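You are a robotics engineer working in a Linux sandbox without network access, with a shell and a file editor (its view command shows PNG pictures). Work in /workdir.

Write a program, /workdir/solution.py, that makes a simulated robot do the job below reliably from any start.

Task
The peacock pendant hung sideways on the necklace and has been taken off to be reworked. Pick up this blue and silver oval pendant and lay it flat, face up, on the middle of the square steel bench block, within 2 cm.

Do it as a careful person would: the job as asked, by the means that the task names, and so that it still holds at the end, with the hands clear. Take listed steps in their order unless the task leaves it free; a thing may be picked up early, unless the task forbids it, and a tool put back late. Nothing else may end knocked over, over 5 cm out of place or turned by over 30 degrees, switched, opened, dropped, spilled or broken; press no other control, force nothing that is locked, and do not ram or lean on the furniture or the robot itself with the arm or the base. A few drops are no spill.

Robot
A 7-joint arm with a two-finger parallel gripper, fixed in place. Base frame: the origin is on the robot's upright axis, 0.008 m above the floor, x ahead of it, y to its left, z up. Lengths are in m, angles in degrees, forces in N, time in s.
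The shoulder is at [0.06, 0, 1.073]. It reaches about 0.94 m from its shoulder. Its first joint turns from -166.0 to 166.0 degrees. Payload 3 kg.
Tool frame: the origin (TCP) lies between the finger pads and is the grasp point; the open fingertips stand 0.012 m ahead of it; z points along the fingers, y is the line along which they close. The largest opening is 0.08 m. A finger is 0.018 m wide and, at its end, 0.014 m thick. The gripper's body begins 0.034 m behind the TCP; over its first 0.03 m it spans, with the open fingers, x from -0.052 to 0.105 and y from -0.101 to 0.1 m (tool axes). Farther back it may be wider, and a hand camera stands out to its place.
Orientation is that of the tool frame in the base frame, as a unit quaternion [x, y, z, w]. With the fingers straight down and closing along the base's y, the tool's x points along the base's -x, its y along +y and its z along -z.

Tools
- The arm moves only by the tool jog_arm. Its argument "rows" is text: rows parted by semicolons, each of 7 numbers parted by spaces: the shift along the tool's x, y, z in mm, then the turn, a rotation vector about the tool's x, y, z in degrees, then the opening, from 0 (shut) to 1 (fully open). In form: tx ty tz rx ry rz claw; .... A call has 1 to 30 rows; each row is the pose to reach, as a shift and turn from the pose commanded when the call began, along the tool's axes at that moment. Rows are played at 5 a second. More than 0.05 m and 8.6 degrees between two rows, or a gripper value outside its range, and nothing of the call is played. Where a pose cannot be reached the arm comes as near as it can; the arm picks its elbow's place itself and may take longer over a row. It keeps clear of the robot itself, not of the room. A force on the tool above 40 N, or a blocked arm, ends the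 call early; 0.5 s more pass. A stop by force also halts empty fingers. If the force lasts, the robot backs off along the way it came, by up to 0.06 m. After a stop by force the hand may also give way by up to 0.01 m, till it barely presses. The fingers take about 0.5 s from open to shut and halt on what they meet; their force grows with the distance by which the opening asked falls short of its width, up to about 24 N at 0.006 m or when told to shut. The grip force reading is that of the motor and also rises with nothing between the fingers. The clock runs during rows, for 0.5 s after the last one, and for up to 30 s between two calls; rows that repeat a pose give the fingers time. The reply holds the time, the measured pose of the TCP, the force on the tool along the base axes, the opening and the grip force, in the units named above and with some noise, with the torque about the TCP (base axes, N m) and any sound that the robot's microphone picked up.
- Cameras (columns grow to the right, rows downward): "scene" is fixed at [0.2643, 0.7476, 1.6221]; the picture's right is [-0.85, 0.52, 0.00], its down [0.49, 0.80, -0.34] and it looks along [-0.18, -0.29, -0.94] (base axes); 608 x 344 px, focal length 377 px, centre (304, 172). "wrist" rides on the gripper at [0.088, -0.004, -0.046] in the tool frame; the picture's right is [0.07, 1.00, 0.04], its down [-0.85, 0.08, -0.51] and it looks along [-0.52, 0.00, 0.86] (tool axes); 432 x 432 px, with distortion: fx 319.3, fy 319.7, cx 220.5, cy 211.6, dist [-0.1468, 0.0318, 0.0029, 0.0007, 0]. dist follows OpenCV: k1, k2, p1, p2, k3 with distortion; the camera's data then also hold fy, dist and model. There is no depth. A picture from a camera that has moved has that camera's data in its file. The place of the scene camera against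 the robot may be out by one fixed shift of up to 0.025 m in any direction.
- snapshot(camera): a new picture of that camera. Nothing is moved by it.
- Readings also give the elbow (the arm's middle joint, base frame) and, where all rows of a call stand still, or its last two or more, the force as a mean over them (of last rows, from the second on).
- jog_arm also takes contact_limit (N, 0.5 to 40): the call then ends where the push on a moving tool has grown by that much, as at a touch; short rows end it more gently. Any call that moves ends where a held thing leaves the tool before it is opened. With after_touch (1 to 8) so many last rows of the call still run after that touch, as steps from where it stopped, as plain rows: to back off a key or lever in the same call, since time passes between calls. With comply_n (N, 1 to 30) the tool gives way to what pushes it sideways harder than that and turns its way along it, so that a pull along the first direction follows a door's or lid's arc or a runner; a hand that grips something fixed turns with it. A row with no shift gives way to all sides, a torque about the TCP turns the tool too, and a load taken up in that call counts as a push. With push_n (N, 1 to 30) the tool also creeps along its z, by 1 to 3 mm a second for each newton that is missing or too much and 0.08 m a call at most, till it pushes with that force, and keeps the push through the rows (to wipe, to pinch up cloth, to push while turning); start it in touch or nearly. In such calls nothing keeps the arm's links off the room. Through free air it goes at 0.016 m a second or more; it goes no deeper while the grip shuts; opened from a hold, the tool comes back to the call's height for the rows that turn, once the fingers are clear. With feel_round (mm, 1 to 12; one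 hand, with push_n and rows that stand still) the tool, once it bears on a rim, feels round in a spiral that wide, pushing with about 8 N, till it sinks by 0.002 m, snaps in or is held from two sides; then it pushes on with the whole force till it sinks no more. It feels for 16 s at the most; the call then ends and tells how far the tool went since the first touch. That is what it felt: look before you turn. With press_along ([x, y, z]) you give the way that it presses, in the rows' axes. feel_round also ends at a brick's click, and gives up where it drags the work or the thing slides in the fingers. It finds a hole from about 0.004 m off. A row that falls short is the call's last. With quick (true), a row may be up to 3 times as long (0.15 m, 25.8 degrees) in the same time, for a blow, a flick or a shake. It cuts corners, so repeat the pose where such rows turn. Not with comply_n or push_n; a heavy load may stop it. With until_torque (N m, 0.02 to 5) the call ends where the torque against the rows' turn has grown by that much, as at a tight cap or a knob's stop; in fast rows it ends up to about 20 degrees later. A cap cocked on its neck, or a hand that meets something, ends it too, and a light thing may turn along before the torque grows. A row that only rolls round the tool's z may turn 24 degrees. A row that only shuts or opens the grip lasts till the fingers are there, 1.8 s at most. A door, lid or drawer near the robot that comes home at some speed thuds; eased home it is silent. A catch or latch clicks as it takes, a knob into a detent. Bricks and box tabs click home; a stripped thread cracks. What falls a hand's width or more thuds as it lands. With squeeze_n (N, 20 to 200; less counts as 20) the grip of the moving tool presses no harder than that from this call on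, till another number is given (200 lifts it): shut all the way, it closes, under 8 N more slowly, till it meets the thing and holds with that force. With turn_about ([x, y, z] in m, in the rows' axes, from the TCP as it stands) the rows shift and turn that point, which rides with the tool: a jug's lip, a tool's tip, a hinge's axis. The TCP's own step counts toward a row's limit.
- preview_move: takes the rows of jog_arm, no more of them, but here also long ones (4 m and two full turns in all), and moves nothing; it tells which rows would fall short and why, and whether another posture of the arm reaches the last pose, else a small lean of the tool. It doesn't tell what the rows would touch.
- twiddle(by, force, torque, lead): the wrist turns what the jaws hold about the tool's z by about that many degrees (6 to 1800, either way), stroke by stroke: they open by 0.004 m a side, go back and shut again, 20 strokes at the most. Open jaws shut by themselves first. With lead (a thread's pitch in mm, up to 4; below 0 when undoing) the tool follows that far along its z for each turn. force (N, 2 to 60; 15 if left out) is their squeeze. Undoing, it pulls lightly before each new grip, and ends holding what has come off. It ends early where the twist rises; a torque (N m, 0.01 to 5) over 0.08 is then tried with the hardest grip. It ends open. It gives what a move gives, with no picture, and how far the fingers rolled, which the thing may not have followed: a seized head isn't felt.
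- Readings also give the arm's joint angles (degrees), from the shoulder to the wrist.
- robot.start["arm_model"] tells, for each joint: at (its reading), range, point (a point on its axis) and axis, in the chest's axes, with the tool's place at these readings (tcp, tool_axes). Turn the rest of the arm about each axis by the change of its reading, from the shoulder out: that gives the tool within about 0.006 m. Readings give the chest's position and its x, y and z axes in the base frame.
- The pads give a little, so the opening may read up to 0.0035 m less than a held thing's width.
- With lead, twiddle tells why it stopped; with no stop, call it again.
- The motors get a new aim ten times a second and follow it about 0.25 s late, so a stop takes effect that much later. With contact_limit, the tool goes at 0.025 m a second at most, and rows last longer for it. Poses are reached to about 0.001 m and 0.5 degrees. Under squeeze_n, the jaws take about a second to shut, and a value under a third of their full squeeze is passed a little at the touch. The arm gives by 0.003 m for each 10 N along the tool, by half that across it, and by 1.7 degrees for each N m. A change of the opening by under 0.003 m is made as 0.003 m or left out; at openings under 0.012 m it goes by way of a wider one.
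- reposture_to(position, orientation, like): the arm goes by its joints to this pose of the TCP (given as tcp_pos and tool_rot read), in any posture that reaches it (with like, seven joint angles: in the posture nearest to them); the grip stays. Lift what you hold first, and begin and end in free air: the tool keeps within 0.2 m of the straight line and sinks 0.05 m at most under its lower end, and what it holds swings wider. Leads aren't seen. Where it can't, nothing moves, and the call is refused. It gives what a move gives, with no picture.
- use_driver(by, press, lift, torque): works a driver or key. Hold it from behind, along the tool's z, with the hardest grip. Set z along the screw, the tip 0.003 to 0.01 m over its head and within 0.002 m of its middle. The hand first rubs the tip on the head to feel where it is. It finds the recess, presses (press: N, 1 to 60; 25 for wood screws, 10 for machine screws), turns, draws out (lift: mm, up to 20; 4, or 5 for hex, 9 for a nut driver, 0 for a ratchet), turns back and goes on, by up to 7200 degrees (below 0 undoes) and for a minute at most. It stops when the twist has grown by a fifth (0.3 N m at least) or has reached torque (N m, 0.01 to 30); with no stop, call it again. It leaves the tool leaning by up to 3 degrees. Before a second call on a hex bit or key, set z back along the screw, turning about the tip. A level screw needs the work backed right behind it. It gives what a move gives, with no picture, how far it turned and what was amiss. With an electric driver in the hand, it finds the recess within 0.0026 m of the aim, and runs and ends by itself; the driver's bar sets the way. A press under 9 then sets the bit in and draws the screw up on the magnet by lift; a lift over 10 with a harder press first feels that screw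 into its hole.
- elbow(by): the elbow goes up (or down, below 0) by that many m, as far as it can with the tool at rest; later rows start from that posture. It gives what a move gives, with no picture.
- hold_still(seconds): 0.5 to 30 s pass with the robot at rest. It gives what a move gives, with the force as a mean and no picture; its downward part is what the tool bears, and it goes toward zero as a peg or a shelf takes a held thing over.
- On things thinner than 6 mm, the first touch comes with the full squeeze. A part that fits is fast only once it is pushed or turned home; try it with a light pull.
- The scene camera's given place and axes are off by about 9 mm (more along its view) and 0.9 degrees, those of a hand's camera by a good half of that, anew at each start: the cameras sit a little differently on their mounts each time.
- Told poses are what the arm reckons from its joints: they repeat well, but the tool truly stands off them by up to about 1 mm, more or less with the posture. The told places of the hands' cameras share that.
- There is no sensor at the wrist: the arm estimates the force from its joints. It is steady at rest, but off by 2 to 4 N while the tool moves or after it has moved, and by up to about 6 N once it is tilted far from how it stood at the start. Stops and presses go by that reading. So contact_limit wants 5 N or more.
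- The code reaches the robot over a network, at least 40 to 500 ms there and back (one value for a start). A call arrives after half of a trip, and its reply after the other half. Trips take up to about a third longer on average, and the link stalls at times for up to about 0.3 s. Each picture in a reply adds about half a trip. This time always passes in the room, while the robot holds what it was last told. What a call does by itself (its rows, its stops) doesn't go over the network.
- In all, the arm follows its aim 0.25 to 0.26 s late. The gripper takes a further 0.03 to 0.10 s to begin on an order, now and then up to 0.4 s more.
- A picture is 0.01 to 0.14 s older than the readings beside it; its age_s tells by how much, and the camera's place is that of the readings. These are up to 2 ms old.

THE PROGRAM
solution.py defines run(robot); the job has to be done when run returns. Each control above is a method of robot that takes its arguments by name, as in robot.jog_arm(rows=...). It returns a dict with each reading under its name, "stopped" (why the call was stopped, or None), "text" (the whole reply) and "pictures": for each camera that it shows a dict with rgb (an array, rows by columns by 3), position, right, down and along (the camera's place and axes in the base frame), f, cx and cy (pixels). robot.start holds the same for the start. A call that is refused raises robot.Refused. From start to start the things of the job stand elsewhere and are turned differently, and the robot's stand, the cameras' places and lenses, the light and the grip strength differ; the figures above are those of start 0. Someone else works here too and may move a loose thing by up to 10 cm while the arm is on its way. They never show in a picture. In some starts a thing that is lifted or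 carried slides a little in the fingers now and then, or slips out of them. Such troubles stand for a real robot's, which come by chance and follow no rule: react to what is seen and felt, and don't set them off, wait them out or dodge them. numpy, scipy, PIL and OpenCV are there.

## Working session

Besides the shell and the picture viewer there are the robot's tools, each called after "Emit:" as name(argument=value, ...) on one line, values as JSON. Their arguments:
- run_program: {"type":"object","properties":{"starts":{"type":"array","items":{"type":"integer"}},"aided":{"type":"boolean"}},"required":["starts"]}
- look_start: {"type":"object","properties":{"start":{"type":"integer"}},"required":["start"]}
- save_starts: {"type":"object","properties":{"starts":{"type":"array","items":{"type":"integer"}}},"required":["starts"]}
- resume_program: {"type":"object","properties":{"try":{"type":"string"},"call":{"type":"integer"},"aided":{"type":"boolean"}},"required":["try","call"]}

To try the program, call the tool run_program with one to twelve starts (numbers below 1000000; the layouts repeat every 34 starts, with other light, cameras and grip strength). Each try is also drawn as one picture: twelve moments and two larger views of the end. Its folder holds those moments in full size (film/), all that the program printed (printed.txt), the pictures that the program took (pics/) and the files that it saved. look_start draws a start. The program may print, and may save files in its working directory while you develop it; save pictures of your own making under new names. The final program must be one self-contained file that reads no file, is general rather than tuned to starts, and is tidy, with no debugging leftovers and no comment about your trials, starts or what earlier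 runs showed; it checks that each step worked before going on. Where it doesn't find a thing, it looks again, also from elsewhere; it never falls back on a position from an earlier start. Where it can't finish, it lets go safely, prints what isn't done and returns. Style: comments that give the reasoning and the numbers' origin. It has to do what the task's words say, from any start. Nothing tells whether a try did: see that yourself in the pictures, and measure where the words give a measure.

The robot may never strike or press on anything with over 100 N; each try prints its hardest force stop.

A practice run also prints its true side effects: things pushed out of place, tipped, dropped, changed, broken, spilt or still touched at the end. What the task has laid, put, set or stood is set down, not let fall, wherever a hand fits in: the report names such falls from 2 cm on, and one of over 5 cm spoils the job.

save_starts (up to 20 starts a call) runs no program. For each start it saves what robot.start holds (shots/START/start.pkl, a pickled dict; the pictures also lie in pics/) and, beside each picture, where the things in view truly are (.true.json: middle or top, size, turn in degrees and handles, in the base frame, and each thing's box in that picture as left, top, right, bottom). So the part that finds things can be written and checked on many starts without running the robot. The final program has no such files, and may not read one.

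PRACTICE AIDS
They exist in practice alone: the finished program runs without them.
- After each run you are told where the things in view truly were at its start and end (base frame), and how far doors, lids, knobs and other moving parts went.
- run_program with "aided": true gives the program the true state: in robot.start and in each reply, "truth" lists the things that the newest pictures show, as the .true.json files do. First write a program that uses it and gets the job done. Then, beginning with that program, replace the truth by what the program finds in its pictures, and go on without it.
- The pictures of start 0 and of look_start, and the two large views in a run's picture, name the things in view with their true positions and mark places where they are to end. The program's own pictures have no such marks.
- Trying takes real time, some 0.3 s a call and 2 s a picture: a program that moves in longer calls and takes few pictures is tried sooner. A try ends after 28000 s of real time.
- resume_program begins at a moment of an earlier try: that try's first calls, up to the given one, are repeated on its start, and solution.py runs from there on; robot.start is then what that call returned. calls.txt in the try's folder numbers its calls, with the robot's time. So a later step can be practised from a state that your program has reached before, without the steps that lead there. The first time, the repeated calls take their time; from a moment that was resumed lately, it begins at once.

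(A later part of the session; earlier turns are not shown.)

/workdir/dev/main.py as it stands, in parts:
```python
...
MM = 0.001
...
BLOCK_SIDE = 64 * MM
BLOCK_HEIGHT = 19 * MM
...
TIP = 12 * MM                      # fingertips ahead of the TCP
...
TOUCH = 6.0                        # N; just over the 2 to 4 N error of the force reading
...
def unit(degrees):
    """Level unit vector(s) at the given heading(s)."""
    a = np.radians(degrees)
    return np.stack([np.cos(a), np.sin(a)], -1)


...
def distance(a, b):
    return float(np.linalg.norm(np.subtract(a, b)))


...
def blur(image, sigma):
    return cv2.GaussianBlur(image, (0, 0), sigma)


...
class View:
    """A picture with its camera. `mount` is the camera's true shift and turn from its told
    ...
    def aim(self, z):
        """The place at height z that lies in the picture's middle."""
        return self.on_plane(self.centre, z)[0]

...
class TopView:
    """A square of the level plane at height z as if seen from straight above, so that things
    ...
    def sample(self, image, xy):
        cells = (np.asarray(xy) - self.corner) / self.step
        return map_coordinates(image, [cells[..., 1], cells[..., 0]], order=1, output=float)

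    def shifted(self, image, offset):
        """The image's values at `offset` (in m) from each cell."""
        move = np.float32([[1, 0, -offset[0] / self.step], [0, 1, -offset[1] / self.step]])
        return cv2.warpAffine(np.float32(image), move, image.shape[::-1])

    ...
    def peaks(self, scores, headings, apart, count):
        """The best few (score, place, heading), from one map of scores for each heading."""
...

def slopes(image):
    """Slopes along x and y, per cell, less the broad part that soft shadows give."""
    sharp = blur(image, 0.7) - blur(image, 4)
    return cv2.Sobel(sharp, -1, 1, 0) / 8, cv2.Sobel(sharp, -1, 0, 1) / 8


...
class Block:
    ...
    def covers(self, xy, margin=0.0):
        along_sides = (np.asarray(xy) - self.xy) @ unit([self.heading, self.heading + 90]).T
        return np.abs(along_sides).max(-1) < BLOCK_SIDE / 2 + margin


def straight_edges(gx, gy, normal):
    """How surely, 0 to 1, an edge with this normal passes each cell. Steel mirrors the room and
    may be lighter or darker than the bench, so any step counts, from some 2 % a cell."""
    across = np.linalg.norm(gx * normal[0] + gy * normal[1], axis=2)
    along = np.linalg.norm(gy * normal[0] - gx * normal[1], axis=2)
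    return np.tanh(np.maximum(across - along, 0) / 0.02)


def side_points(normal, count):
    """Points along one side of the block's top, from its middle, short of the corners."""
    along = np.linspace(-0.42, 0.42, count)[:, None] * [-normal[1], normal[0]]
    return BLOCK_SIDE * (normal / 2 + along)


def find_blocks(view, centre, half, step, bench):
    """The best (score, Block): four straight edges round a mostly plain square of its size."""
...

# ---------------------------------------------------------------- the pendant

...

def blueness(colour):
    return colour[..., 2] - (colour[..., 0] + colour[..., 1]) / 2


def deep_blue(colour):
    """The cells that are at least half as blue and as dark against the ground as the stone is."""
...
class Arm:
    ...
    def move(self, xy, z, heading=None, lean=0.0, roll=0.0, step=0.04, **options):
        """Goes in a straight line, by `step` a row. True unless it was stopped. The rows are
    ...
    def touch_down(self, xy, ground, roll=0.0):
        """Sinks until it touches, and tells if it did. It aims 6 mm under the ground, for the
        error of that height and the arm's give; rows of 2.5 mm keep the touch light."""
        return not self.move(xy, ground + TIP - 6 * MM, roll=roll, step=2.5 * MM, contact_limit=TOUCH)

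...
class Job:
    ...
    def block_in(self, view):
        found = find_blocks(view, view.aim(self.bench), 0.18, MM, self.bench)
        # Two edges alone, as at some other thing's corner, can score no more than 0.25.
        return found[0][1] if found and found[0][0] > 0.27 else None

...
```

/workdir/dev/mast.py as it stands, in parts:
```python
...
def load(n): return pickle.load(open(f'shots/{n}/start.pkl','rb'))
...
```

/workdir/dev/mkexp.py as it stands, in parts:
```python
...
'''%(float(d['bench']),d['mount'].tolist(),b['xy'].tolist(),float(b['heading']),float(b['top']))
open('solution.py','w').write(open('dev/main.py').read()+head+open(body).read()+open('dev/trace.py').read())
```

View /tmp/seq.png

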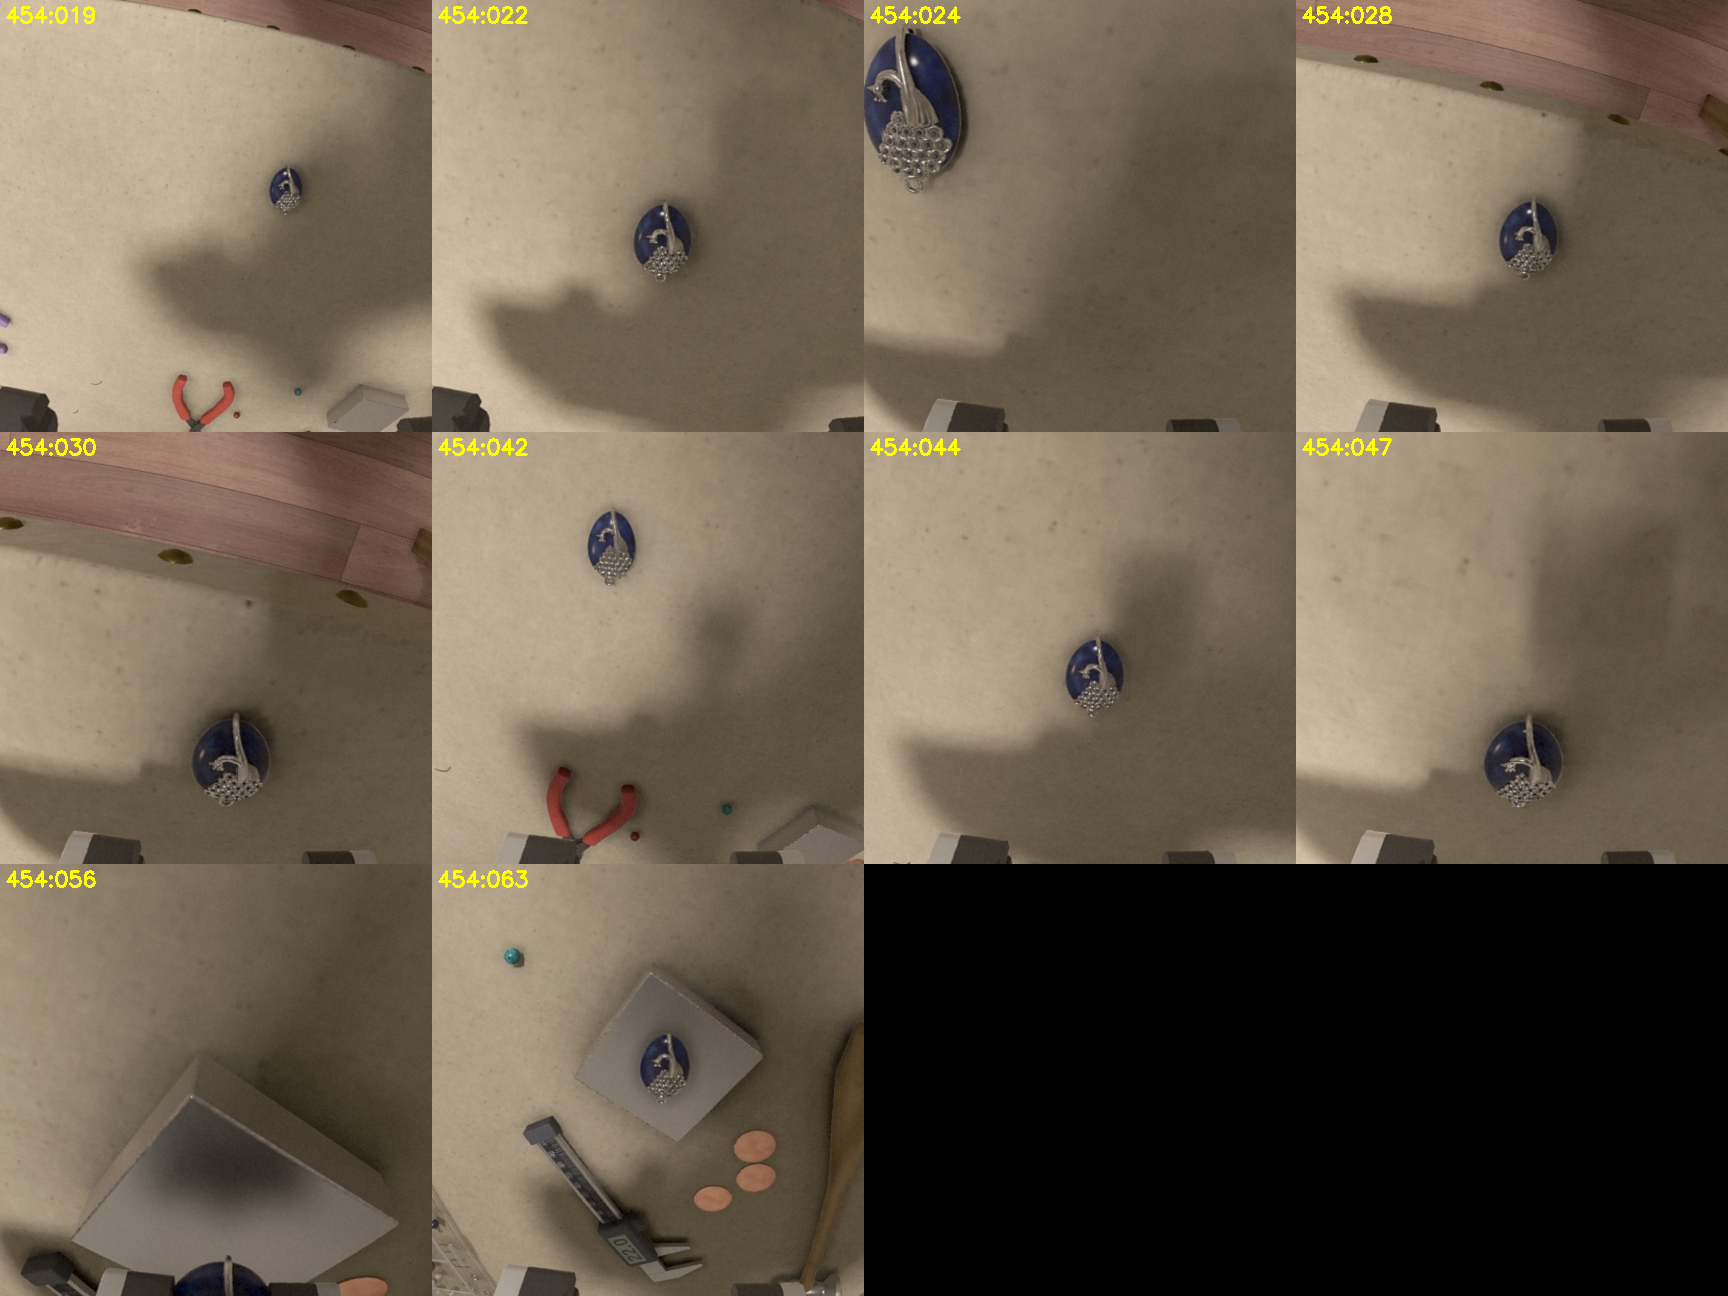

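```bash
cd /workdir && python - <<'E'
import sys; sys.path.insert(0,'dev')
from mast import *
d=pickle.load(open('runs/060_start451/views.pkl','rb'))
ims=[]
for k in (5,8,17,21,22):
    v=d['views'][k]; V=View(v['picture'],v['mount'],v['hidden'])
    f=find_blocks(V,V.aim(d['bench']),0.18,MM,d['bench']); print(k,[(round(float(s),2),b.xy) for s,b in f])
    top=TopView(V,[0.419,0.686],0.072,MM,d['bench']+BLOCK_HEIGHT)
    gx,gy=slopes(top.colour)
    e=np.maximum(straight_edges(gx,gy,unit(48)),straight_edges(gx,gy,unit(138)))
    busy=np.tanh(np.linalg.norm(np.dstack([gx, gy]), axis=2) / 0.04)
    g=lambda x: cv2.cvtColor(cv2.resize(np.uint8(255*x),(216,216)),cv2.COLOR_GRAY2BGR)
    print(np.median(busy[52:92,52:92]),np.median(busy))
    ims.append(np.vstack([v['picture']['rgb'][...,::-1],np.hstack([g(e),g(busy)])]))
cv2.imwrite('/tmp/a.png',np.hstack(ims))
E
cat dev/corpus.py; ls runs/*/views.pkl | wc -l
```

```text
5 [(0.15, array([0.417, 0.687])), (0.08, array([0.601, 0.671])), (0.05, array([0.611, 0.874]))]
0.4554578 0.56485087
8 [(0.11, array([0.6  , 0.672])), (0.07, array([0.26 , 0.876])), (0.05, array([0.6  , 0.883]))]
0.4088972 0.4684233
17 [(0.39, array([0.418, 0.685])), (0.09, array([0.48, 0.88])), (0.06, array([0.135, 0.874]))]
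0.3914679 0.46346113
21 []
0.61973107 0.6442506
22 [(0.22, array([0.418, 0.685])), (0.02, array([0.532, 0.894])), (0.02, array([0.462, 0.734]))]
0.89163965 0.486194
# all traced views in which pendant_in was called, with the block as then known and the logged result
import sys,pickle,re,glob,os,numpy as np
sys.path.insert(0,'/workdir/dev')
import main as M
def corpus(pat='*'):
    for r in sorted(glob.glob('/workdir/runs/%s/views.pkl'%pat)):
        r=os.path.dirname(r); d=pickle.load(open(r+'/views.pkl','rb'))
        if not d['block']: continue
        block=M.Block(**{k:d['block'][k] for k in('xy','heading','top')})
        for l in open(r+'/log.txt'):
            m=re.search(r'Block\(\[(.*?)\],(.*?),(.*?)\)',l)
            if m and l.startswith('block_in '): block=M.Block(np.array(m.group(1).split(),float),float(m.group(2)),block.top)
            if l.startswith('pendant_in'):
                n=int(re.search(r'V(-?\d+)',l).group(1)); v=d['views'][n]
                m=re.search(r'Pendant\(\[(.*?)\],(.*?)\)',l)
                p=m and (np.array(m.group(1).split(),float),*map(float,m.group(2).split(',')))
                yield os.path.basename(r),n,M.View(v['picture'],d['mount'],v['hidden']),d['bench'],block,p
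96
```

View /tmp/a.png

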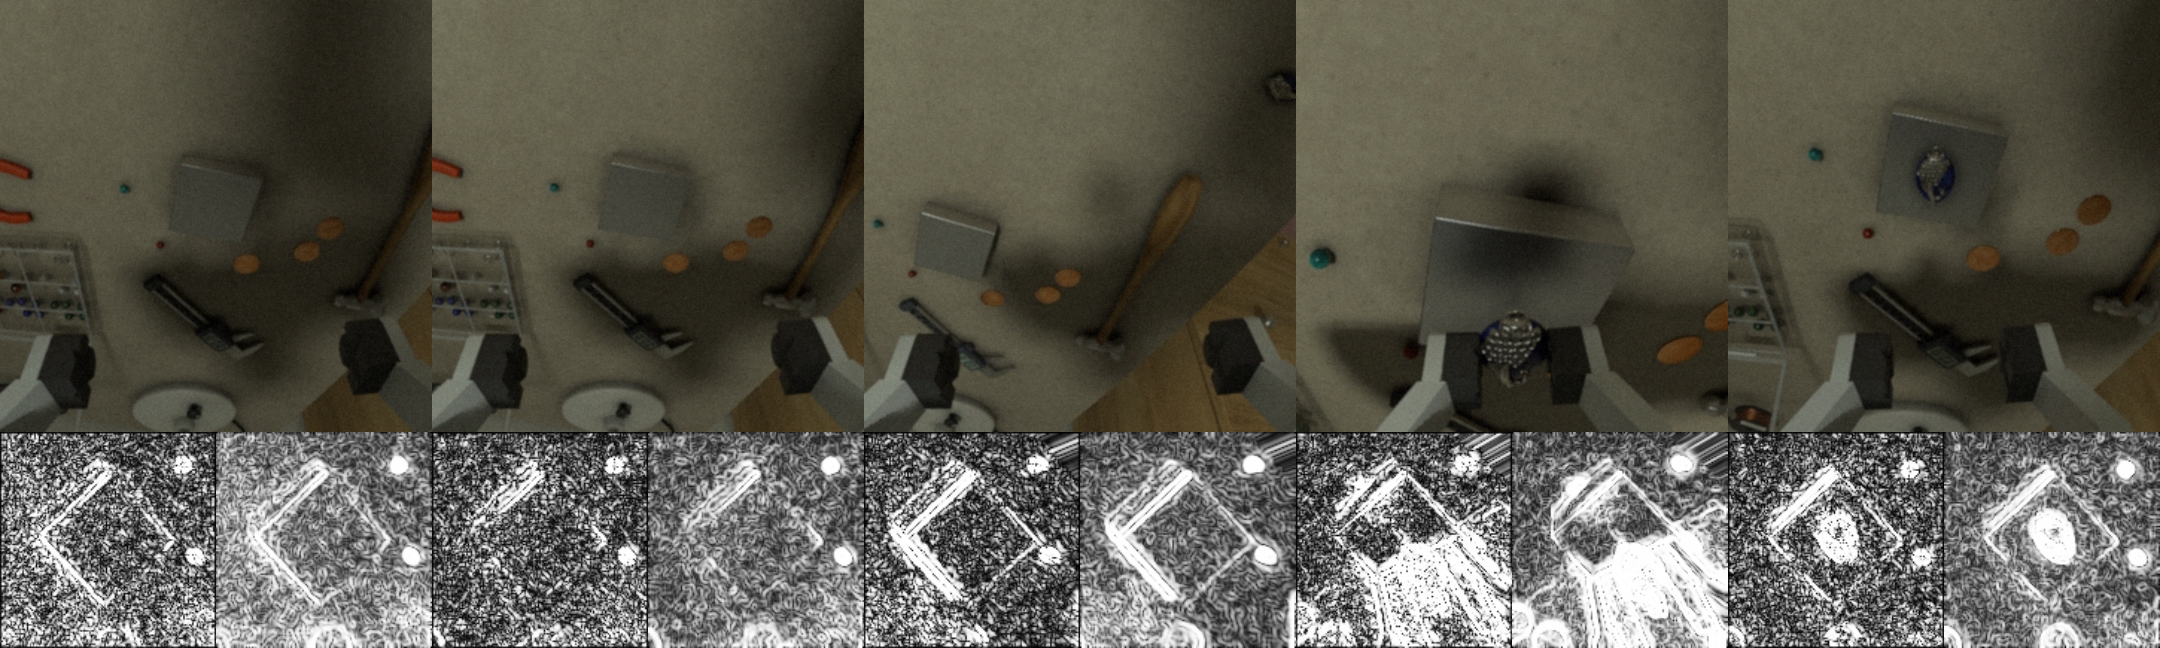

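```bash
cd /workdir && nproc && cat > dev/bset.py <<'E'
# test set for the block finder
import sys; sys.path.insert(0,'/workdir/dev')
import pickle,glob,json,re,os,numpy as np
from main import *
truth={}
for f in glob.glob('shots/*/pics/*.true.json'):
    n=int(f.split('/')[1]); t=json.load(open(f))
    if n==0 and 'scene' in f: print(str(t)[:600])
E
python dev/bset.py; python - <<'E'
import pickle,glob,numpy as np,cv2
R=[]
for d in glob.glob('/workdir/shots/*/start.pkl'):
    s=pickle.load(open(d,'rb')); r=[int(d.split('/')[-2])]
    for c in('wrist','scene'):
        im=np.float32(s['pictures'][c]['rgb']); l=np.log(cv2.GaussianBlur(im,(0,0),.6)+4); h=l-cv2.GaussianBlur(l,(0,0),2)
        r+=[np.median(im),1.5*np.median(np.abs(h.mean(2))),1.5*np.median(np.abs(h[...,2]-h[...,0]))]
    R.append(r)
R=np.array(R); np.set_printoptions(precision=4,suppress=True,linewidth=200)
print(np.percentile(R,[0,5,50,95,100],axis=0)); print(R[np.argsort(-R[:,2])[:14]]); print(R[R[:,0]==451])
E
```

```text
2
{'time_s': 0.0, 'things': [{'name': 'peacock pendant', 'centre': [0.299, 0.437, 0.757], 'size': [0.022, 0.038, 0.011], 'yaw': 134.0, 'tilt': 0, 'foot_top_z': [0.752, 0.763], 'box': [223, 193, 233, 208]}, {'name': 'bench block face', 'top': [0.362, 0.672, 0.771], 'size': [0.056, 0.056], 'yaw': -54.0}]}
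[[   0.       45.        0.0086    0.0032   65.        0.0137    0.0042]
 [   8.3      64.3       0.0097    0.004    81.3       0.0147    0.0055]
 [ 242.      103.        0.0147    0.0074   99.        0.0188    0.008 ]
 [1131.4     141.1       0.0242    0.0149  128.7       0.025     0.0137]
 [1232.      171.        0.0295    0.0208  151.        0.0289    0.0171]]
[[ 213.       45.        0.0295    0.0208   83.        0.0177    0.008 ]
 [   4.       71.        0.0294    0.0173  110.        0.0231    0.0108]
 [ 413.       74.        0.028     0.015   104.        0.0221    0.0117]
 [ 112.       72.        0.0275    0.0185  120.        0.0171    0.008 ]
 [  15.       61.        0.0268    0.0165   92.        0.0188    0.0087]
 [1161.       46.        0.0267    0.0157   78.        0.0157    0.0054]
 [ 451.       74.        0.026     0.0166   89.        0.0213    0.009 ]
 [ 203.       77.        0.0251    0.015    89.        0.0198    0.008 ]
 [   8.       64.        0.0243    0.0136   90.        0.0168    0.0069]
 [  13.       52.        0.0239    0.0133   82.        0.0208    0.0107]
 [ 223.       84.        0.022     0.0132  107.        0.0185    0.0095]
 [  27.       75.        0.0219    0.0099  103.        0.0152    0.0049]
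 [  34.       80.        0.0218    0.0118   99.        0.018     0.0086]
 [ 257.       87.        0.0218    0.013    81.        0.0224    0.0107]]
[[451.      74.       0.026    0.0166  89.       0.0213   0.009 ]]
```

```bash
cd /workdir && cat > dev/bset.py <<'E'
# test set for the block finder
import sys; sys.path.insert(0,'/workdir/dev')
import pickle,glob,json,re,os,numpy as np
from main import *
truth={}
for f in glob.glob('shots/*/pics/*.true.json'):
    n=int(f.split('/')[1])
    for t in json.load(open(f))['things']:
        if t['name']=='bench block face': truth[n%34]=(np.array(t['top']),t['yaw']+6)
S=[]
def vis(V,xy,h,z):
    top=TopView(V,xy,0.05,MM,z); return top.seen[Block(xy,h,z).covers(top.xy,2*MM)].mean()
done=set()
for r in sorted(glob.glob('runs/*/views.pkl'),reverse=True):
    d=pickle.load(open(r,'rb')); name=r.split('/')[1]; n=int(re.search(r'start(\d+)',name).group(1))
    T,h=truth[n%34]
    if n in done or not d['block'] or distance(d['block']['xy'],T[:2])>0.006 or len(d['views'])<10: continue
    done.add(n)
    log=open(os.path.dirname(r)+'/log.txt').read()
    place=[int(x) for x in re.findall(r'block_in_place \(V(\d+)',log)][:1]
    ins=[int(x) for x in re.findall(r'block_in \(,V(\d+)',log)]
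    for k in sorted({0,5,6,ins[-1],*place}|({8,9,12,13,14,15,16,17} if n==451 else set())):
        v=d['views'][k]; V=View(v['picture'],d['mount'],v['hidden'])
        S.append(dict(name=f'{name}:{k}',kind='place' if k in place else 'wrist',picture=v['picture'],mount=d['mount'],hidden=v['hidden'],bench=d['bench'],xy=T[:2],h=h,own=d['block'],vis=vis(V,T[:2],h,T[2])))
for r in sorted(glob.glob('shots/*/start.pkl')):
    n=int(r.split('/')[1]); p=pickle.load(open(r,'rb'))['pictures']['scene']; T,h=truth[n%34]
    S.append(dict(name=f'shot{n}',kind='scene',picture=p,mount=np.zeros(6),hidden=(),bench=0.75,xy=T[:2],h=h,vis=vis(View(p),T[:2],h,T[2])))
pickle.dump(S,open('dev/bset.pkl','wb'))
for k in('wrist','place','scene'): print(k,sum(s['kind']==k for s in S),sum(s['kind']==k and s['vis']>.99 for s in S))
E
python dev/bset.py; cat > dev/beval.py <<'E'
import sys; sys.path.insert(0,'/workdir/dev')
import pickle,numpy as np,cv2,importlib,time
from multiprocessing import Pool
cv2.setNumThreads(1)
M=importlib.import_module(sys.argv[1]); kind=sys.argv[2]; dark=len(sys.argv)>3
np.set_printoptions(precision=3,suppress=True,linewidth=200)
S=[s for s in pickle.load(open('/workdir/dev/bset.pkl','rb')) if s['kind']==kind]
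def view(s):
    p=dict(s['picture'])
    if dark:
        rng=np.random.default_rng(0); im=np.float32(p['rgb']); im*=55/np.median(im)
        n=rng.normal(size=im.shape[:2])[...,None]*2.6+rng.normal(size=im.shape)*1.2
        p['rgb']=np.uint8(np.clip(im+n+.5,0,255))
    return M.View(p,s['mount'],s['hidden'])
def one(i):
    s=S[i]; V=view(s)
    f=M.find_blocks(V,V.aim(s['bench']),*((0.18,0.001) if kind=='wrist' else (getattr(M,'SCENE_HALF',0.45),0.002)),s['bench'])
    tol=0.006 if kind=='wrist' else 0.06
    good=[(sc,M.distance(b.xy,s['xy'])) for sc,b in f if M.distance(b.xy,s['xy'])<tol]; bad=[(sc,M.distance(b.xy,s['xy'])) for sc,b in f if M.distance(b.xy,s['xy'])>=tol]
    return [s['vis'],*max(good,default=(0,np.nan)),*max(bad,default=(0,np.nan))]
if __name__=='__main__':
    t=time.time()
    with Pool(2) as p: R=np.array(p.map(one,range(len(S))))
    np.save(f'/tmp/R_{sys.argv[1]}_{kind}{dark}.npy',R)
    v=R[:,0]>.99
    print(sys.argv[1:],'%.2fs each'%((time.time()-t)*2/len(S)),'visible',v.sum(),'true>false',(R[v,1]>R[v,3]).sum())
    print(' true score pct 0,1,5,25,50',np.percentile(R[v,1],[0,1,5,25,50]),' err mm 50,95,100',np.nanpercentile(R[v,2],[50,95,100])*1000)
    print(' false score pct 50,95,99,100',np.percentile(R[:,3],[50,95,99,100]))
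    for i in [i for i in np.argsort(R[:,1]-R[:,3]) if v[i]][:6]: print('   weak',S[i]['name'],R[i])
    for i in [i for i in np.argsort(-R[:,3]) if R[i,3]>R[i,1]][:6]: print('   false',S[i]['name'],R[i])
E
cat > dev/b2.py <<'E'
from main import *
import os
SIG=float(os.environ.get('SIG',1.0))
def colour_slopes(top):
    red, green, blue = cv2.split(top.colour)
    parts=np.dstack([top.colour.mean(2), blueness(top.colour), red - green])
    sharp = blur(parts, SIG) - blur(parts, 4)
    gx, gy = cv2.Sobel(sharp, -1, 1, 0) / 8, cv2.Sobel(sharp, -1, 0, 1) / 8
    noise = np.median(np.hypot(gx, gy)[top.seen], 0) + 1e-4 if top.seen.any() else 1
    return gx / noise, gy / noise

def straight_edges(top, gx, gy, normal):
    n = round(9 * MM / top.step)
    offsets = np.stack(np.meshgrid(*[np.arange(-n, n + 1)] * 2), -1)
    line = np.float32(np.clip(1 - np.abs(offsets @ normal), 0, 1) * (np.linalg.norm(offsets, axis=2) <= n))
    line /= line.sum()
    across = cv2.filter2D(gx * np.float32(normal[0]) + gy * np.float32(normal[1]), -1, line)
    return np.einsum('ijk,ijk->ij',across,across) / (cv2.filter2D(np.einsum('ijk,ijk->ij',gx,gx)+np.einsum('ijk,ijk->ij',gy,gy), -1, line) + 2)

def find_blocks(view, centre, half, step, bench):
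    top = TopView(view, centre, half, step, bench + BLOCK_HEIGHT)
    gx, gy = colour_slopes(top)
    seen = cv2.erode(np.uint8(top.seen), np.ones((5, 5)))
    busy = np.tanh(np.maximum(np.linalg.norm(np.dstack([gx, gy]), axis=2) - 2, 0) / 4)
    inner = [top.shifted(blur(busy, 2), p) for p in 0.35 * BLOCK_SIDE * unit(np.arange(0, 360, 30))]
    busy = np.mean(np.sort(inner, 0)[:8], 0)
    headings, scores = np.arange(0, 90, 4), []
    for heading in headings:
        sides = []
        for normal in unit([heading, heading + 90]):
            edges = straight_edges(top, gx, gy, normal) * seen
            sides += [np.mean([top.shifted(edges, BLOCK_SIDE*(n/2+a*np.array([-n[1],n[0]]))) for a in (-0.29,0,0.29)], 0)
                      for n in (normal, -normal)]
        scores.append((np.mean(sides, 0) + np.min(sides, 0)) / 2 - busy)
    return [(score, Block(xy, heading, bench + BLOCK_HEIGHT))
            for score, xy, heading in top.peaks(scores, headings, BLOCK_SIDE, 3)]
E
python dev/beval.py main wrist; python dev/beval.py b2 wrist;  python dev/beval.py main scene; python dev/beval.py b2 scene
```

```text
wrist 258 207
place 24 0
scene 167 167
['main', 'wrist'] 0.70s each visible 207 true>false 198
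 true score pct 0,1,5,25,50 [0.    0.    0.134 0.466 0.577]  err mm 50,95,100 [1.318 3.474 5.675]
 false score pct 50,95,99,100 [0.099 0.16  0.202 0.323]
   weak 060_start451:16 [1.    0.      nan 0.189 0.007]
   weak 011_start120:6 [1.    0.      nan 0.131 0.177]
   weak 043_start318:6 [1.    0.      nan 0.122 0.117]
   weak 050_start425:6 [1.    0.      nan 0.115 0.175]
   weak 060_start451:8 [1.    0.      nan 0.109 0.181]
   weak 039_start17:6 [1.    0.      nan 0.107 0.142]
   false 043_start309:6 [0.978 0.176 0.001 0.323 0.207]
   false 007_start105:6 [0.55  0.      nan 0.213 0.214]
   false 060_start451:16 [1.    0.      nan 0.189 0.007]
   false 031_start209:6 [0.376 0.      nan 0.149 0.352]
   false 006_start22:6 [0.    0.      nan 0.146 0.356]
   false 031_start117:6 [0.968 0.      nan 0.145 0.023]
['b2', 'wrist'] 1.16s each visible 207 true>false 197
 true score pct 0,1,5,25,50 [0.    0.    0.247 0.699 0.775]  err mm 50,95,100 [1.03  2.652 5.309]
 false score pct 50,95,99,100 [0.215 0.279 0.31  0.365]
   weak 043_start318:6 [1.    0.      nan 0.248 0.116]
   weak 006_start1:6 [1.    0.      nan 0.235 0.232]
   weak 039_start17:6 [1.    0.      nan 0.218 0.388]
   weak 006_start0:6 [1.    0.      nan 0.211 0.118]
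   weak 011_start120:6 [1.    0.      nan 0.205 0.174]
   weak 050_start425:6 [1.    0.      nan 0.205 0.248]
   false 043_start309:6 [0.978 0.235 0.002 0.365 0.207]
   false 060_start1161:6 [0.    0.      nan 0.354 0.37 ]
   false 031_start209:6 [0.376 0.      nan 0.315 0.35 ]
   false 043_start313:6 [0.877 0.      nan 0.286 0.012]
   false 043_start308:6 [0.    0.      nan 0.279 0.529]
   false 043_start315:6 [0.    0.      nan 0.277 0.394]
['main', 'scene'] 1.05s each visible 167 true>false 165
 true score pct 0,1,5,25,50 [0.    0.246 0.313 0.418 0.471]  err mm 50,95,100 [18.092 36.444 48.509]
 false score pct 50,95,99,100 [0.16  0.283 0.353 0.377]
   weak shot456 [1.    0.      nan 0.163 0.549]
   weak shot1130 [1.    0.282 0.009 0.349 0.315]
   weak shot1093 [1.    0.377 0.014 0.319 0.623]
   weak shot8 [1.    0.426 0.015 0.357 0.404]
   weak shot224 [1.    0.365 0.032 0.275 0.357]
   weak shot2 [1.    0.249 0.017 0.146 0.706]
   false shot1130 [1.    0.282 0.009 0.349 0.315]
   false shot456 [1.    0.      nan 0.163 0.549]
['b2', 'scene'] 0.48s each visible 167 true>false 167
 true score pct 0,1,5,25,50 [0.451 0.5   0.56  0.639 0.692]  err mm 50,95,100 [18.365 35.759 42.867]
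 false score pct 50,95,99,100 [0.345 0.458 0.52  0.558]
   weak shot238 [1.    0.451 0.026 0.381 0.678]
   weak shot1017 [1.    0.466 0.031 0.385 0.513]
   weak shot1130 [1.    0.63  0.005 0.513 0.312]
   weak shot6 [1.    0.695 0.011 0.558 0.07 ]
   weak shot456 [1.    0.559 0.018 0.418 0.42 ]
   weak shot413 [1.    0.563 0.017 0.405 0.716]
```

```bash
cd /workdir && python - <<'E'
s=open('dev/beval.py').read()
s=s.replace("return [s['vis'],","return [s['vis']*(kind!='wrist' or np.abs(V.aim(s['bench'])-s['xy']).max()<0.13),")
open('dev/beval.py','w').write(s)
E
python dev/beval.py b2 wrist; python dev/beval.py b2 wrist dark;  python dev/beval.py main wrist dark; python - <<'E'
import numpy as np
a=np.load('/tmp/R_main_wristFalse.npy'); b=np.load('/tmp/R_b2_wristFalse.npy'); v=b[:,0]>.99
print(np.sort(a[v,1])[:15].round(2)); print(np.sort(b[v,1])[:15].round(2))
a=np.load('/tmp/R_main_wristTrue.npy'); b=np.load('/tmp/R_b2_wristTrue.npy')
print('dark: old found',(a[v,1]>.27).mean(),'new',[(t,(b[v,1]>t).mean().round(3)) for t in(.35,.4,.45)])
E
```

```text
['b2', 'wrist'] 1.07s each visible 192 true>false 192
 true score pct 0,1,5,25,50 [0.352 0.406 0.522 0.71  0.785]  err mm 50,95,100 [1.021 2.562 5.309]
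 false score pct 50,95,99,100 [0.215 0.279 0.31  0.365]
   weak 060_start451:8 [1.    0.352 0.002 0.206 0.178]
   weak 037_start12:6 [1.    0.376 0.001 0.192 0.068]
   weak 039_start15:91 [0.992 0.442 0.003 0.232 0.068]
   weak 037_start12:0 [1.    0.409 0.001 0.196 0.068]
   weak 060_start451:5 [1.    0.433 0.001 0.204 0.178]
   weak 060_start451:22 [1.    0.451 0.001 0.199 0.057]
   false 043_start309:6 [0.    0.235 0.002 0.365 0.207]
   false 060_start1161:6 [0.    0.      nan 0.354 0.37 ]
   false 031_start209:6 [0.    0.      nan 0.315 0.35 ]
   false 043_start313:6 [0.    0.      nan 0.286 0.012]
   false 043_start308:6 [0.    0.      nan 0.279 0.529]
   false 043_start315:6 [0.    0.      nan 0.277 0.394]
['b2', 'wrist', 'dark'] 1.06s each visible 192 true>false 192
 true score pct 0,1,5,25,50 [0.281 0.393 0.496 0.62  0.706]  err mm 50,95,100 [1.024 2.654 5.657]
 false score pct 50,95,99,100 [0.187 0.239 0.274 0.308]
   weak 060_start451:8 [1.    0.281 0.002 0.195 0.178]
   weak 039_start15:91 [0.992 0.421 0.003 0.229 0.068]
   weak 060_start451:22 [1.    0.382 0.002 0.181 0.056]
   weak 039_start13:6 [1.    0.394 0.001 0.176 0.16 ]
   weak 060_start451:5 [1.    0.424 0.001 0.197 0.178]
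   weak 043_start317:5 [1.    0.474 0.001 0.233 0.157]
   false 043_start315:6 [0.    0.      nan 0.27  0.394]
   false 043_start308:6 [0.    0.      nan 0.266 0.529]
   false 007_start111:6 [0.    0.      nan 0.264 0.4  ]
   false 043_start313:6 [0.    0.      nan 0.255 0.007]
   false 042_start19:6 [0.    0.      nan 0.23  0.019]
   false 043_start309:6 [0.    0.19  0.002 0.228 0.207]
['main', 'wrist', 'dark'] 0.73s each visible 192 true>false 190
 true score pct 0,1,5,25,50 [0.    0.103 0.175 0.33  0.421]  err mm 50,95,100 [1.185 3.387 5.309]
 false score pct 50,95,99,100 [0.064 0.125 0.139 0.147]
   weak 060_start451:16 [1.    0.      nan 0.095 0.255]
   weak 060_start451:8 [1.    0.      nan 0.077 0.248]
   weak 060_start451:5 [1.    0.113 0.001 0.08  0.267]
   weak 036_start33:5 [1.    0.179 0.    0.133 0.255]
   weak 007_start113:5 [1.    0.121 0.001 0.06  0.244]
   weak 043_start317:5 [1.    0.141 0.001 0.06  0.244]
   false 043_start320:6 [0.    0.      nan 0.139 0.255]
   false 011_start120:6 [0.    0.      nan 0.131 0.18 ]
   false 039_start17:6 [0.    0.      nan 0.115 0.143]
   false 043_start309:6 [0.    0.068 0.001 0.114 0.249]
   false 043_start307:6 [0.    0.      nan 0.111 0.263]
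   false 043_start306:6 [0.    0.      nan 0.109 0.158]
[0.   0.   0.15 0.19 0.2  0.22 0.26 0.3  0.31 0.31 0.32 0.32 0.34 0.38
 0.39]
[0.35 0.38 0.41 0.43 0.44 0.45 0.5  0.51 0.52 0.52 0.52 0.53 0.54 0.54
 0.58]
dark: old found 0.8697916666666666 new [(0.35, np.float64(0.995)), (0.4, np.float64(0.984)), (0.45, np.float64(0.969))]
```

```bash
cd /workdir && SIG=1.4 python dev/beval.py b2 wrist | head -13; cat > dev/bplace.py <<'E'
import sys; sys.path.insert(0,'/workdir/dev')
import pickle,numpy as np,cv2
import main as old
from b2 import *
np.set_printoptions(precision=2,suppress=True,linewidth=200)
S=[s for s in pickle.load(open('/workdir/dev/bset.pkl','rb')) if s['kind']=='place']
def sup_old(view,block):
    top = TopView(view, block.xy, BLOCK_SIDE, MM, block.top)
    gx, gy = slopes(top.colour); seen = cv2.erode(np.float32(top.seen), np.ones((9, 9))); support = []
    for normal in unit(block.heading + np.arange(4) * 90):
        points = block.xy + side_points(normal, 30)
        points = points[top.sample(seen, points) > 0.99]
        if len(points) >= 10:
            edges = old.straight_edges(gx, gy, normal)
            support.append(max(top.sample(edges, points + normal * d * MM).mean() for d in range(-3, 4)))
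    return min(support, default=0.0)
def sup_new(view,block):
    top = TopView(view, block.xy, BLOCK_SIDE, MM, block.top)
    gx, gy = colour_slopes(top); seen = cv2.erode(np.float32(top.seen), np.ones((9, 9))); support = []
    for normal in unit(block.heading + np.arange(4) * 90):
        points = block.xy + BLOCK_SIDE*(normal/2+np.linspace(-.29,.29,20)[:,None]*[-normal[1],normal[0]])
        points = points[top.sample(seen, points) > 0.99]
        if len(points) >= 6:
            edges = straight_edges(top,gx, gy, normal)
            support.append(max(top.sample(edges, points + normal * d * MM).mean() for d in range(-3, 4)))
    return min(support, default=0.0)
rng=np.random.default_rng(0)
for dark in (0,1):
  T=[];F=[]
  for s in S:
    p=dict(s['picture'])
    if dark:
        im=np.float32(p['rgb']); im*=55/np.median(im)
        p['rgb']=np.uint8(np.clip(im+rng.normal(size=im.shape[:2])[...,None]*2.6+rng.normal(size=im.shape)*1.2+.5,0,255))
    V=View(p,s['mount'],s['hidden']); o=s['own']; b=Block(o['xy'],o['heading'],o['top'])
    T.append([sup_old(V,b),sup_new(V,b)])
    for r in (0.012,0.02,0.03,0.05,0.08):
        b2=Block(o['xy']+r*unit(rng.uniform(0,360)),o['heading'],o['top']); F.append([sup_old(V,b2),sup_new(V,b2)])
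  print('dark',dark,'true',np.sort(T,0)[:6].T,'false',np.sort(F,0)[-10:].T,sep='\n')
E
python dev/bplace.py
```

```text
['b2', 'wrist'] 1.12s each visible 192 true>false 192
 true score pct 0,1,5,25,50 [0.292 0.411 0.567 0.735 0.807]  err mm 50,95,100 [1.005 2.668 5.309]
 false score pct 50,95,99,100 [0.238 0.301 0.344 0.377]
   weak 037_start12:6 [1.    0.292 0.001 0.208 0.068]
   weak 037_start12:0 [1.    0.36  0.001 0.208 0.068]
   weak 039_start15:91 [0.992 0.464 0.004 0.266 0.079]
   weak 060_start451:8 [1.    0.416 0.002 0.207 0.178]
   weak 043_start313:10 [1.    0.524 0.001 0.303 0.068]
   weak 031_start209:13 [1.    0.475 0.001 0.211 0.078]
   false 060_start1161:6 [0.    0.      nan 0.377 0.37 ]
   false 043_start309:6 [0.    0.242 0.001 0.354 0.205]
   false 043_start315:6 [0.    0.      nan 0.297 0.394]
   false 043_start313:6 [0.    0.      nan 0.295 0.071]
dark
0
true
[[0.77 0.85 0.86 0.86 0.88 0.88]
 [0.77 0.77 0.78 0.78 0.79 0.8 ]]
false
[[0.57 0.6  0.69 0.69 0.71 0.71 0.71 0.76 0.79 0.88]
 [0.47 0.48 0.48 0.49 0.52 0.58 0.58 0.62 0.67 0.79]]
dark
1
true
[[0.76 0.85 0.86 0.86 0.87 0.88]
 [0.7  0.71 0.74 0.75 0.75 0.75]]
false
[[0.41 0.41 0.45 0.53 0.57 0.59 0.69 0.7  0.71 0.84]
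 [0.28 0.31 0.34 0.37 0.46 0.52 0.57 0.58 0.66 0.75]]
```

```bash
cd /workdir && python - <<'E'
s=open('dev/main.py').read()
def rep(a,b):
    global s
    assert s.count(a)==1,a
    s=s.replace(a,b)
rep('''def slopes(image):
    """Slopes along x and y, per cell, less the broad part that soft shadows give."""
    sharp = blur(image, 0.7) - blur(image, 4)''','''def slopes(image, smoothing=0.7):
    """Slopes along x and y, per cell, less the broad part that soft shadows give."""
    sharp = blur(image, smoothing) - blur(image, 4)''')
rep('''def blueness(colour):
    return colour[..., 2] - (colour[..., 0] + colour[..., 1]) / 2


''','')
rep('''def slopes(image, smoothing''','''def blueness(colour):
    return colour[..., 2] - (colour[..., 0] + colour[..., 1]) / 2


def slopes(image, smoothing''')
a=s.index('def straight_edges('); b=s.index('# ---------------------------------------------------------------- the pendant')
s=s[:a]+'''def steel_slopes(top):
    """Slopes of the brightness and of two hues, each in units of its own grain, and the sum of
    their squares. Steel mirrors the room, and may differ from the bench by a faint hue alone."""
    red, green, _ = cv2.split(top.colour)
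    gx, gy = slopes(np.dstack([top.colour.mean(2), blueness(top.colour), red - green]), 1.0)
    if top.seen.any():
        grain = np.median(np.hypot(gx, gy)[top.seen], 0) + 1e-4
        gx, gy = gx / grain, gy / grain
    return gx, gy, np.sum(gx ** 2 + gy ** 2, 2)


def straight_edges(top, gx, gy, power, normal):
    """How surely, 0 to 1, an edge with this normal passes each cell: the share of the slopes that
    stays the same for 9 mm to either side. Grain and clutter cancel out over that length."""
    n = round(9 * MM / top.step)
    offsets = np.stack(np.meshgrid(*[np.arange(-n, n + 1)] * 2), -1)
    line = np.maximum(1 - np.abs(offsets @ normal), 0) * (np.linalg.norm(offsets, axis=2) <= n)
    line /= line.sum()
    across = cv2.filter2D(gx * float(normal[0]) + gy * float(normal[1]), -1, line)
    # Grain alone has a power of about 4; half of that is added so that still fainter lines fade.
    return np.sum(across ** 2, 2) / (cv2.filter2D(power, -1, line) + 2)


def side_points(normal, count):
    """Points along one side of the block's top, from its middle. They end 13 mm short of the
    rounded corners, as an edge is judged over 9 mm more."""
    along = np.linspace(-1, 1, count)[:, None] * [-normal[1], normal[0]]
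    return BLOCK_SIDE / 2 * normal + (BLOCK_SIDE / 2 - 13 * MM) * along


def find_blocks(view, centre, half, step, bench):
    """The best (score, Block): four straight edges round a mostly plain square of its size."""
    top = TopView(view, centre, half, step, bench + BLOCK_HEIGHT)
    gx, gy, power = steel_slopes(top)
    seen = cv2.erode(np.uint8(top.seen), np.ones((5, 5)))
    # The bead box's compartments are square too, but full of detail well beyond the grain. The
    # busiest third of the places is left out, so that the pendant may lie on the block.
    busy = blur(np.tanh(np.maximum(np.sqrt(power) - 2, 0) / 4), 2)
    inner = [top.shifted(busy, p) for p in 0.35 * BLOCK_SIDE * unit(np.arange(0, 360, 30))]
    busy = np.mean(np.sort(inner, 0)[:8], 0)
    headings, scores = np.arange(0, 90, 4), []
    for heading in headings:
        sides = []
        for normal in unit([heading, heading + 90]):
            edges = straight_edges(top, gx, gy, power, normal) * seen
            sides += [np.mean([top.shifted(edges, p) for p in side_points(n, 3)], 0)
                      for n in (normal, -normal)]
        scores.append((np.mean(sides, 0) + np.min(sides, 0)) / 2 - busy)
    return [(score, Block(xy, heading, bench + BLOCK_HEIGHT))
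            for score, xy, heading in top.peaks(scores, headings, BLOCK_SIDE, 3)]


def block_in_place(view, block):
    """Whether the sides that the hand leaves in view still lie where they were, to 3 mm."""
    top = TopView(view, block.xy, BLOCK_SIDE, MM, block.top)
    gx, gy, power = steel_slopes(top)
    seen = cv2.erode(np.float32(top.seen), np.ones((9, 9)))
    support = []
    for normal in unit(block.heading + np.arange(4) * 90):
        points = block.xy + side_points(normal, 20)
        points = points[top.sample(seen, points) > 0.99]
        if len(points) >= 6:
            edges = straight_edges(top, gx, gy, power, normal)
            support.append(max(top.sample(edges, points + normal * d * MM).mean() for d in range(-3, 4)))
    return min(support, default=0.0) > 0.4  # a full edge gives 1, and the bench's grain about 0.2


'''+s[b:]
rep('''        # Two edges alone, as at some other thing's corner, can score no more than 0.25.
        return found[0][1] if found and found[0][0] > 0.27 else None''','''        # Three edges alone, as between some other things, can score no more than 0.375.
        return found[0][1] if found and found[0][0] > 0.4 else None''')
rep('''        error of that height and the arm's give; rows of 2.5 mm keep the touch light."""
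        return not self.move(xy, ground + TIP - 6 * MM, roll=roll, step=2.5 * MM, contact_limit=TOUCH)''','''        error of that height and the arm's give. Rows of 2.5 mm keep the touch light, and half of
        that where the stone comes down flat on the steel, with nothing to soften it."""
        step = (1.25 if self.across_rim else 2.5) * MM
        return not self.move(xy, ground + TIP - 6 * MM, roll=roll, step=step, contact_limit=TOUCH)''')
open('dev/main.py','w').write(s)
E
python dev/beval.py main wrist | head -5; cat dev/main.py dev/trace.py > solution.py
```

```text
['main', 'wrist'] 1.11s each visible 192 true>false 192
 true score pct 0,1,5,25,50 [0.356 0.398 0.518 0.712 0.78 ]  err mm 50,95,100 [1.017 2.562 5.309]
 false score pct 50,95,99,100 [0.213 0.279 0.302 0.367]
   weak 060_start451:8 [1.    0.356 0.002 0.206 0.178]
   weak 037_start12:6 [1.    0.368 0.001 0.191 0.068]
```

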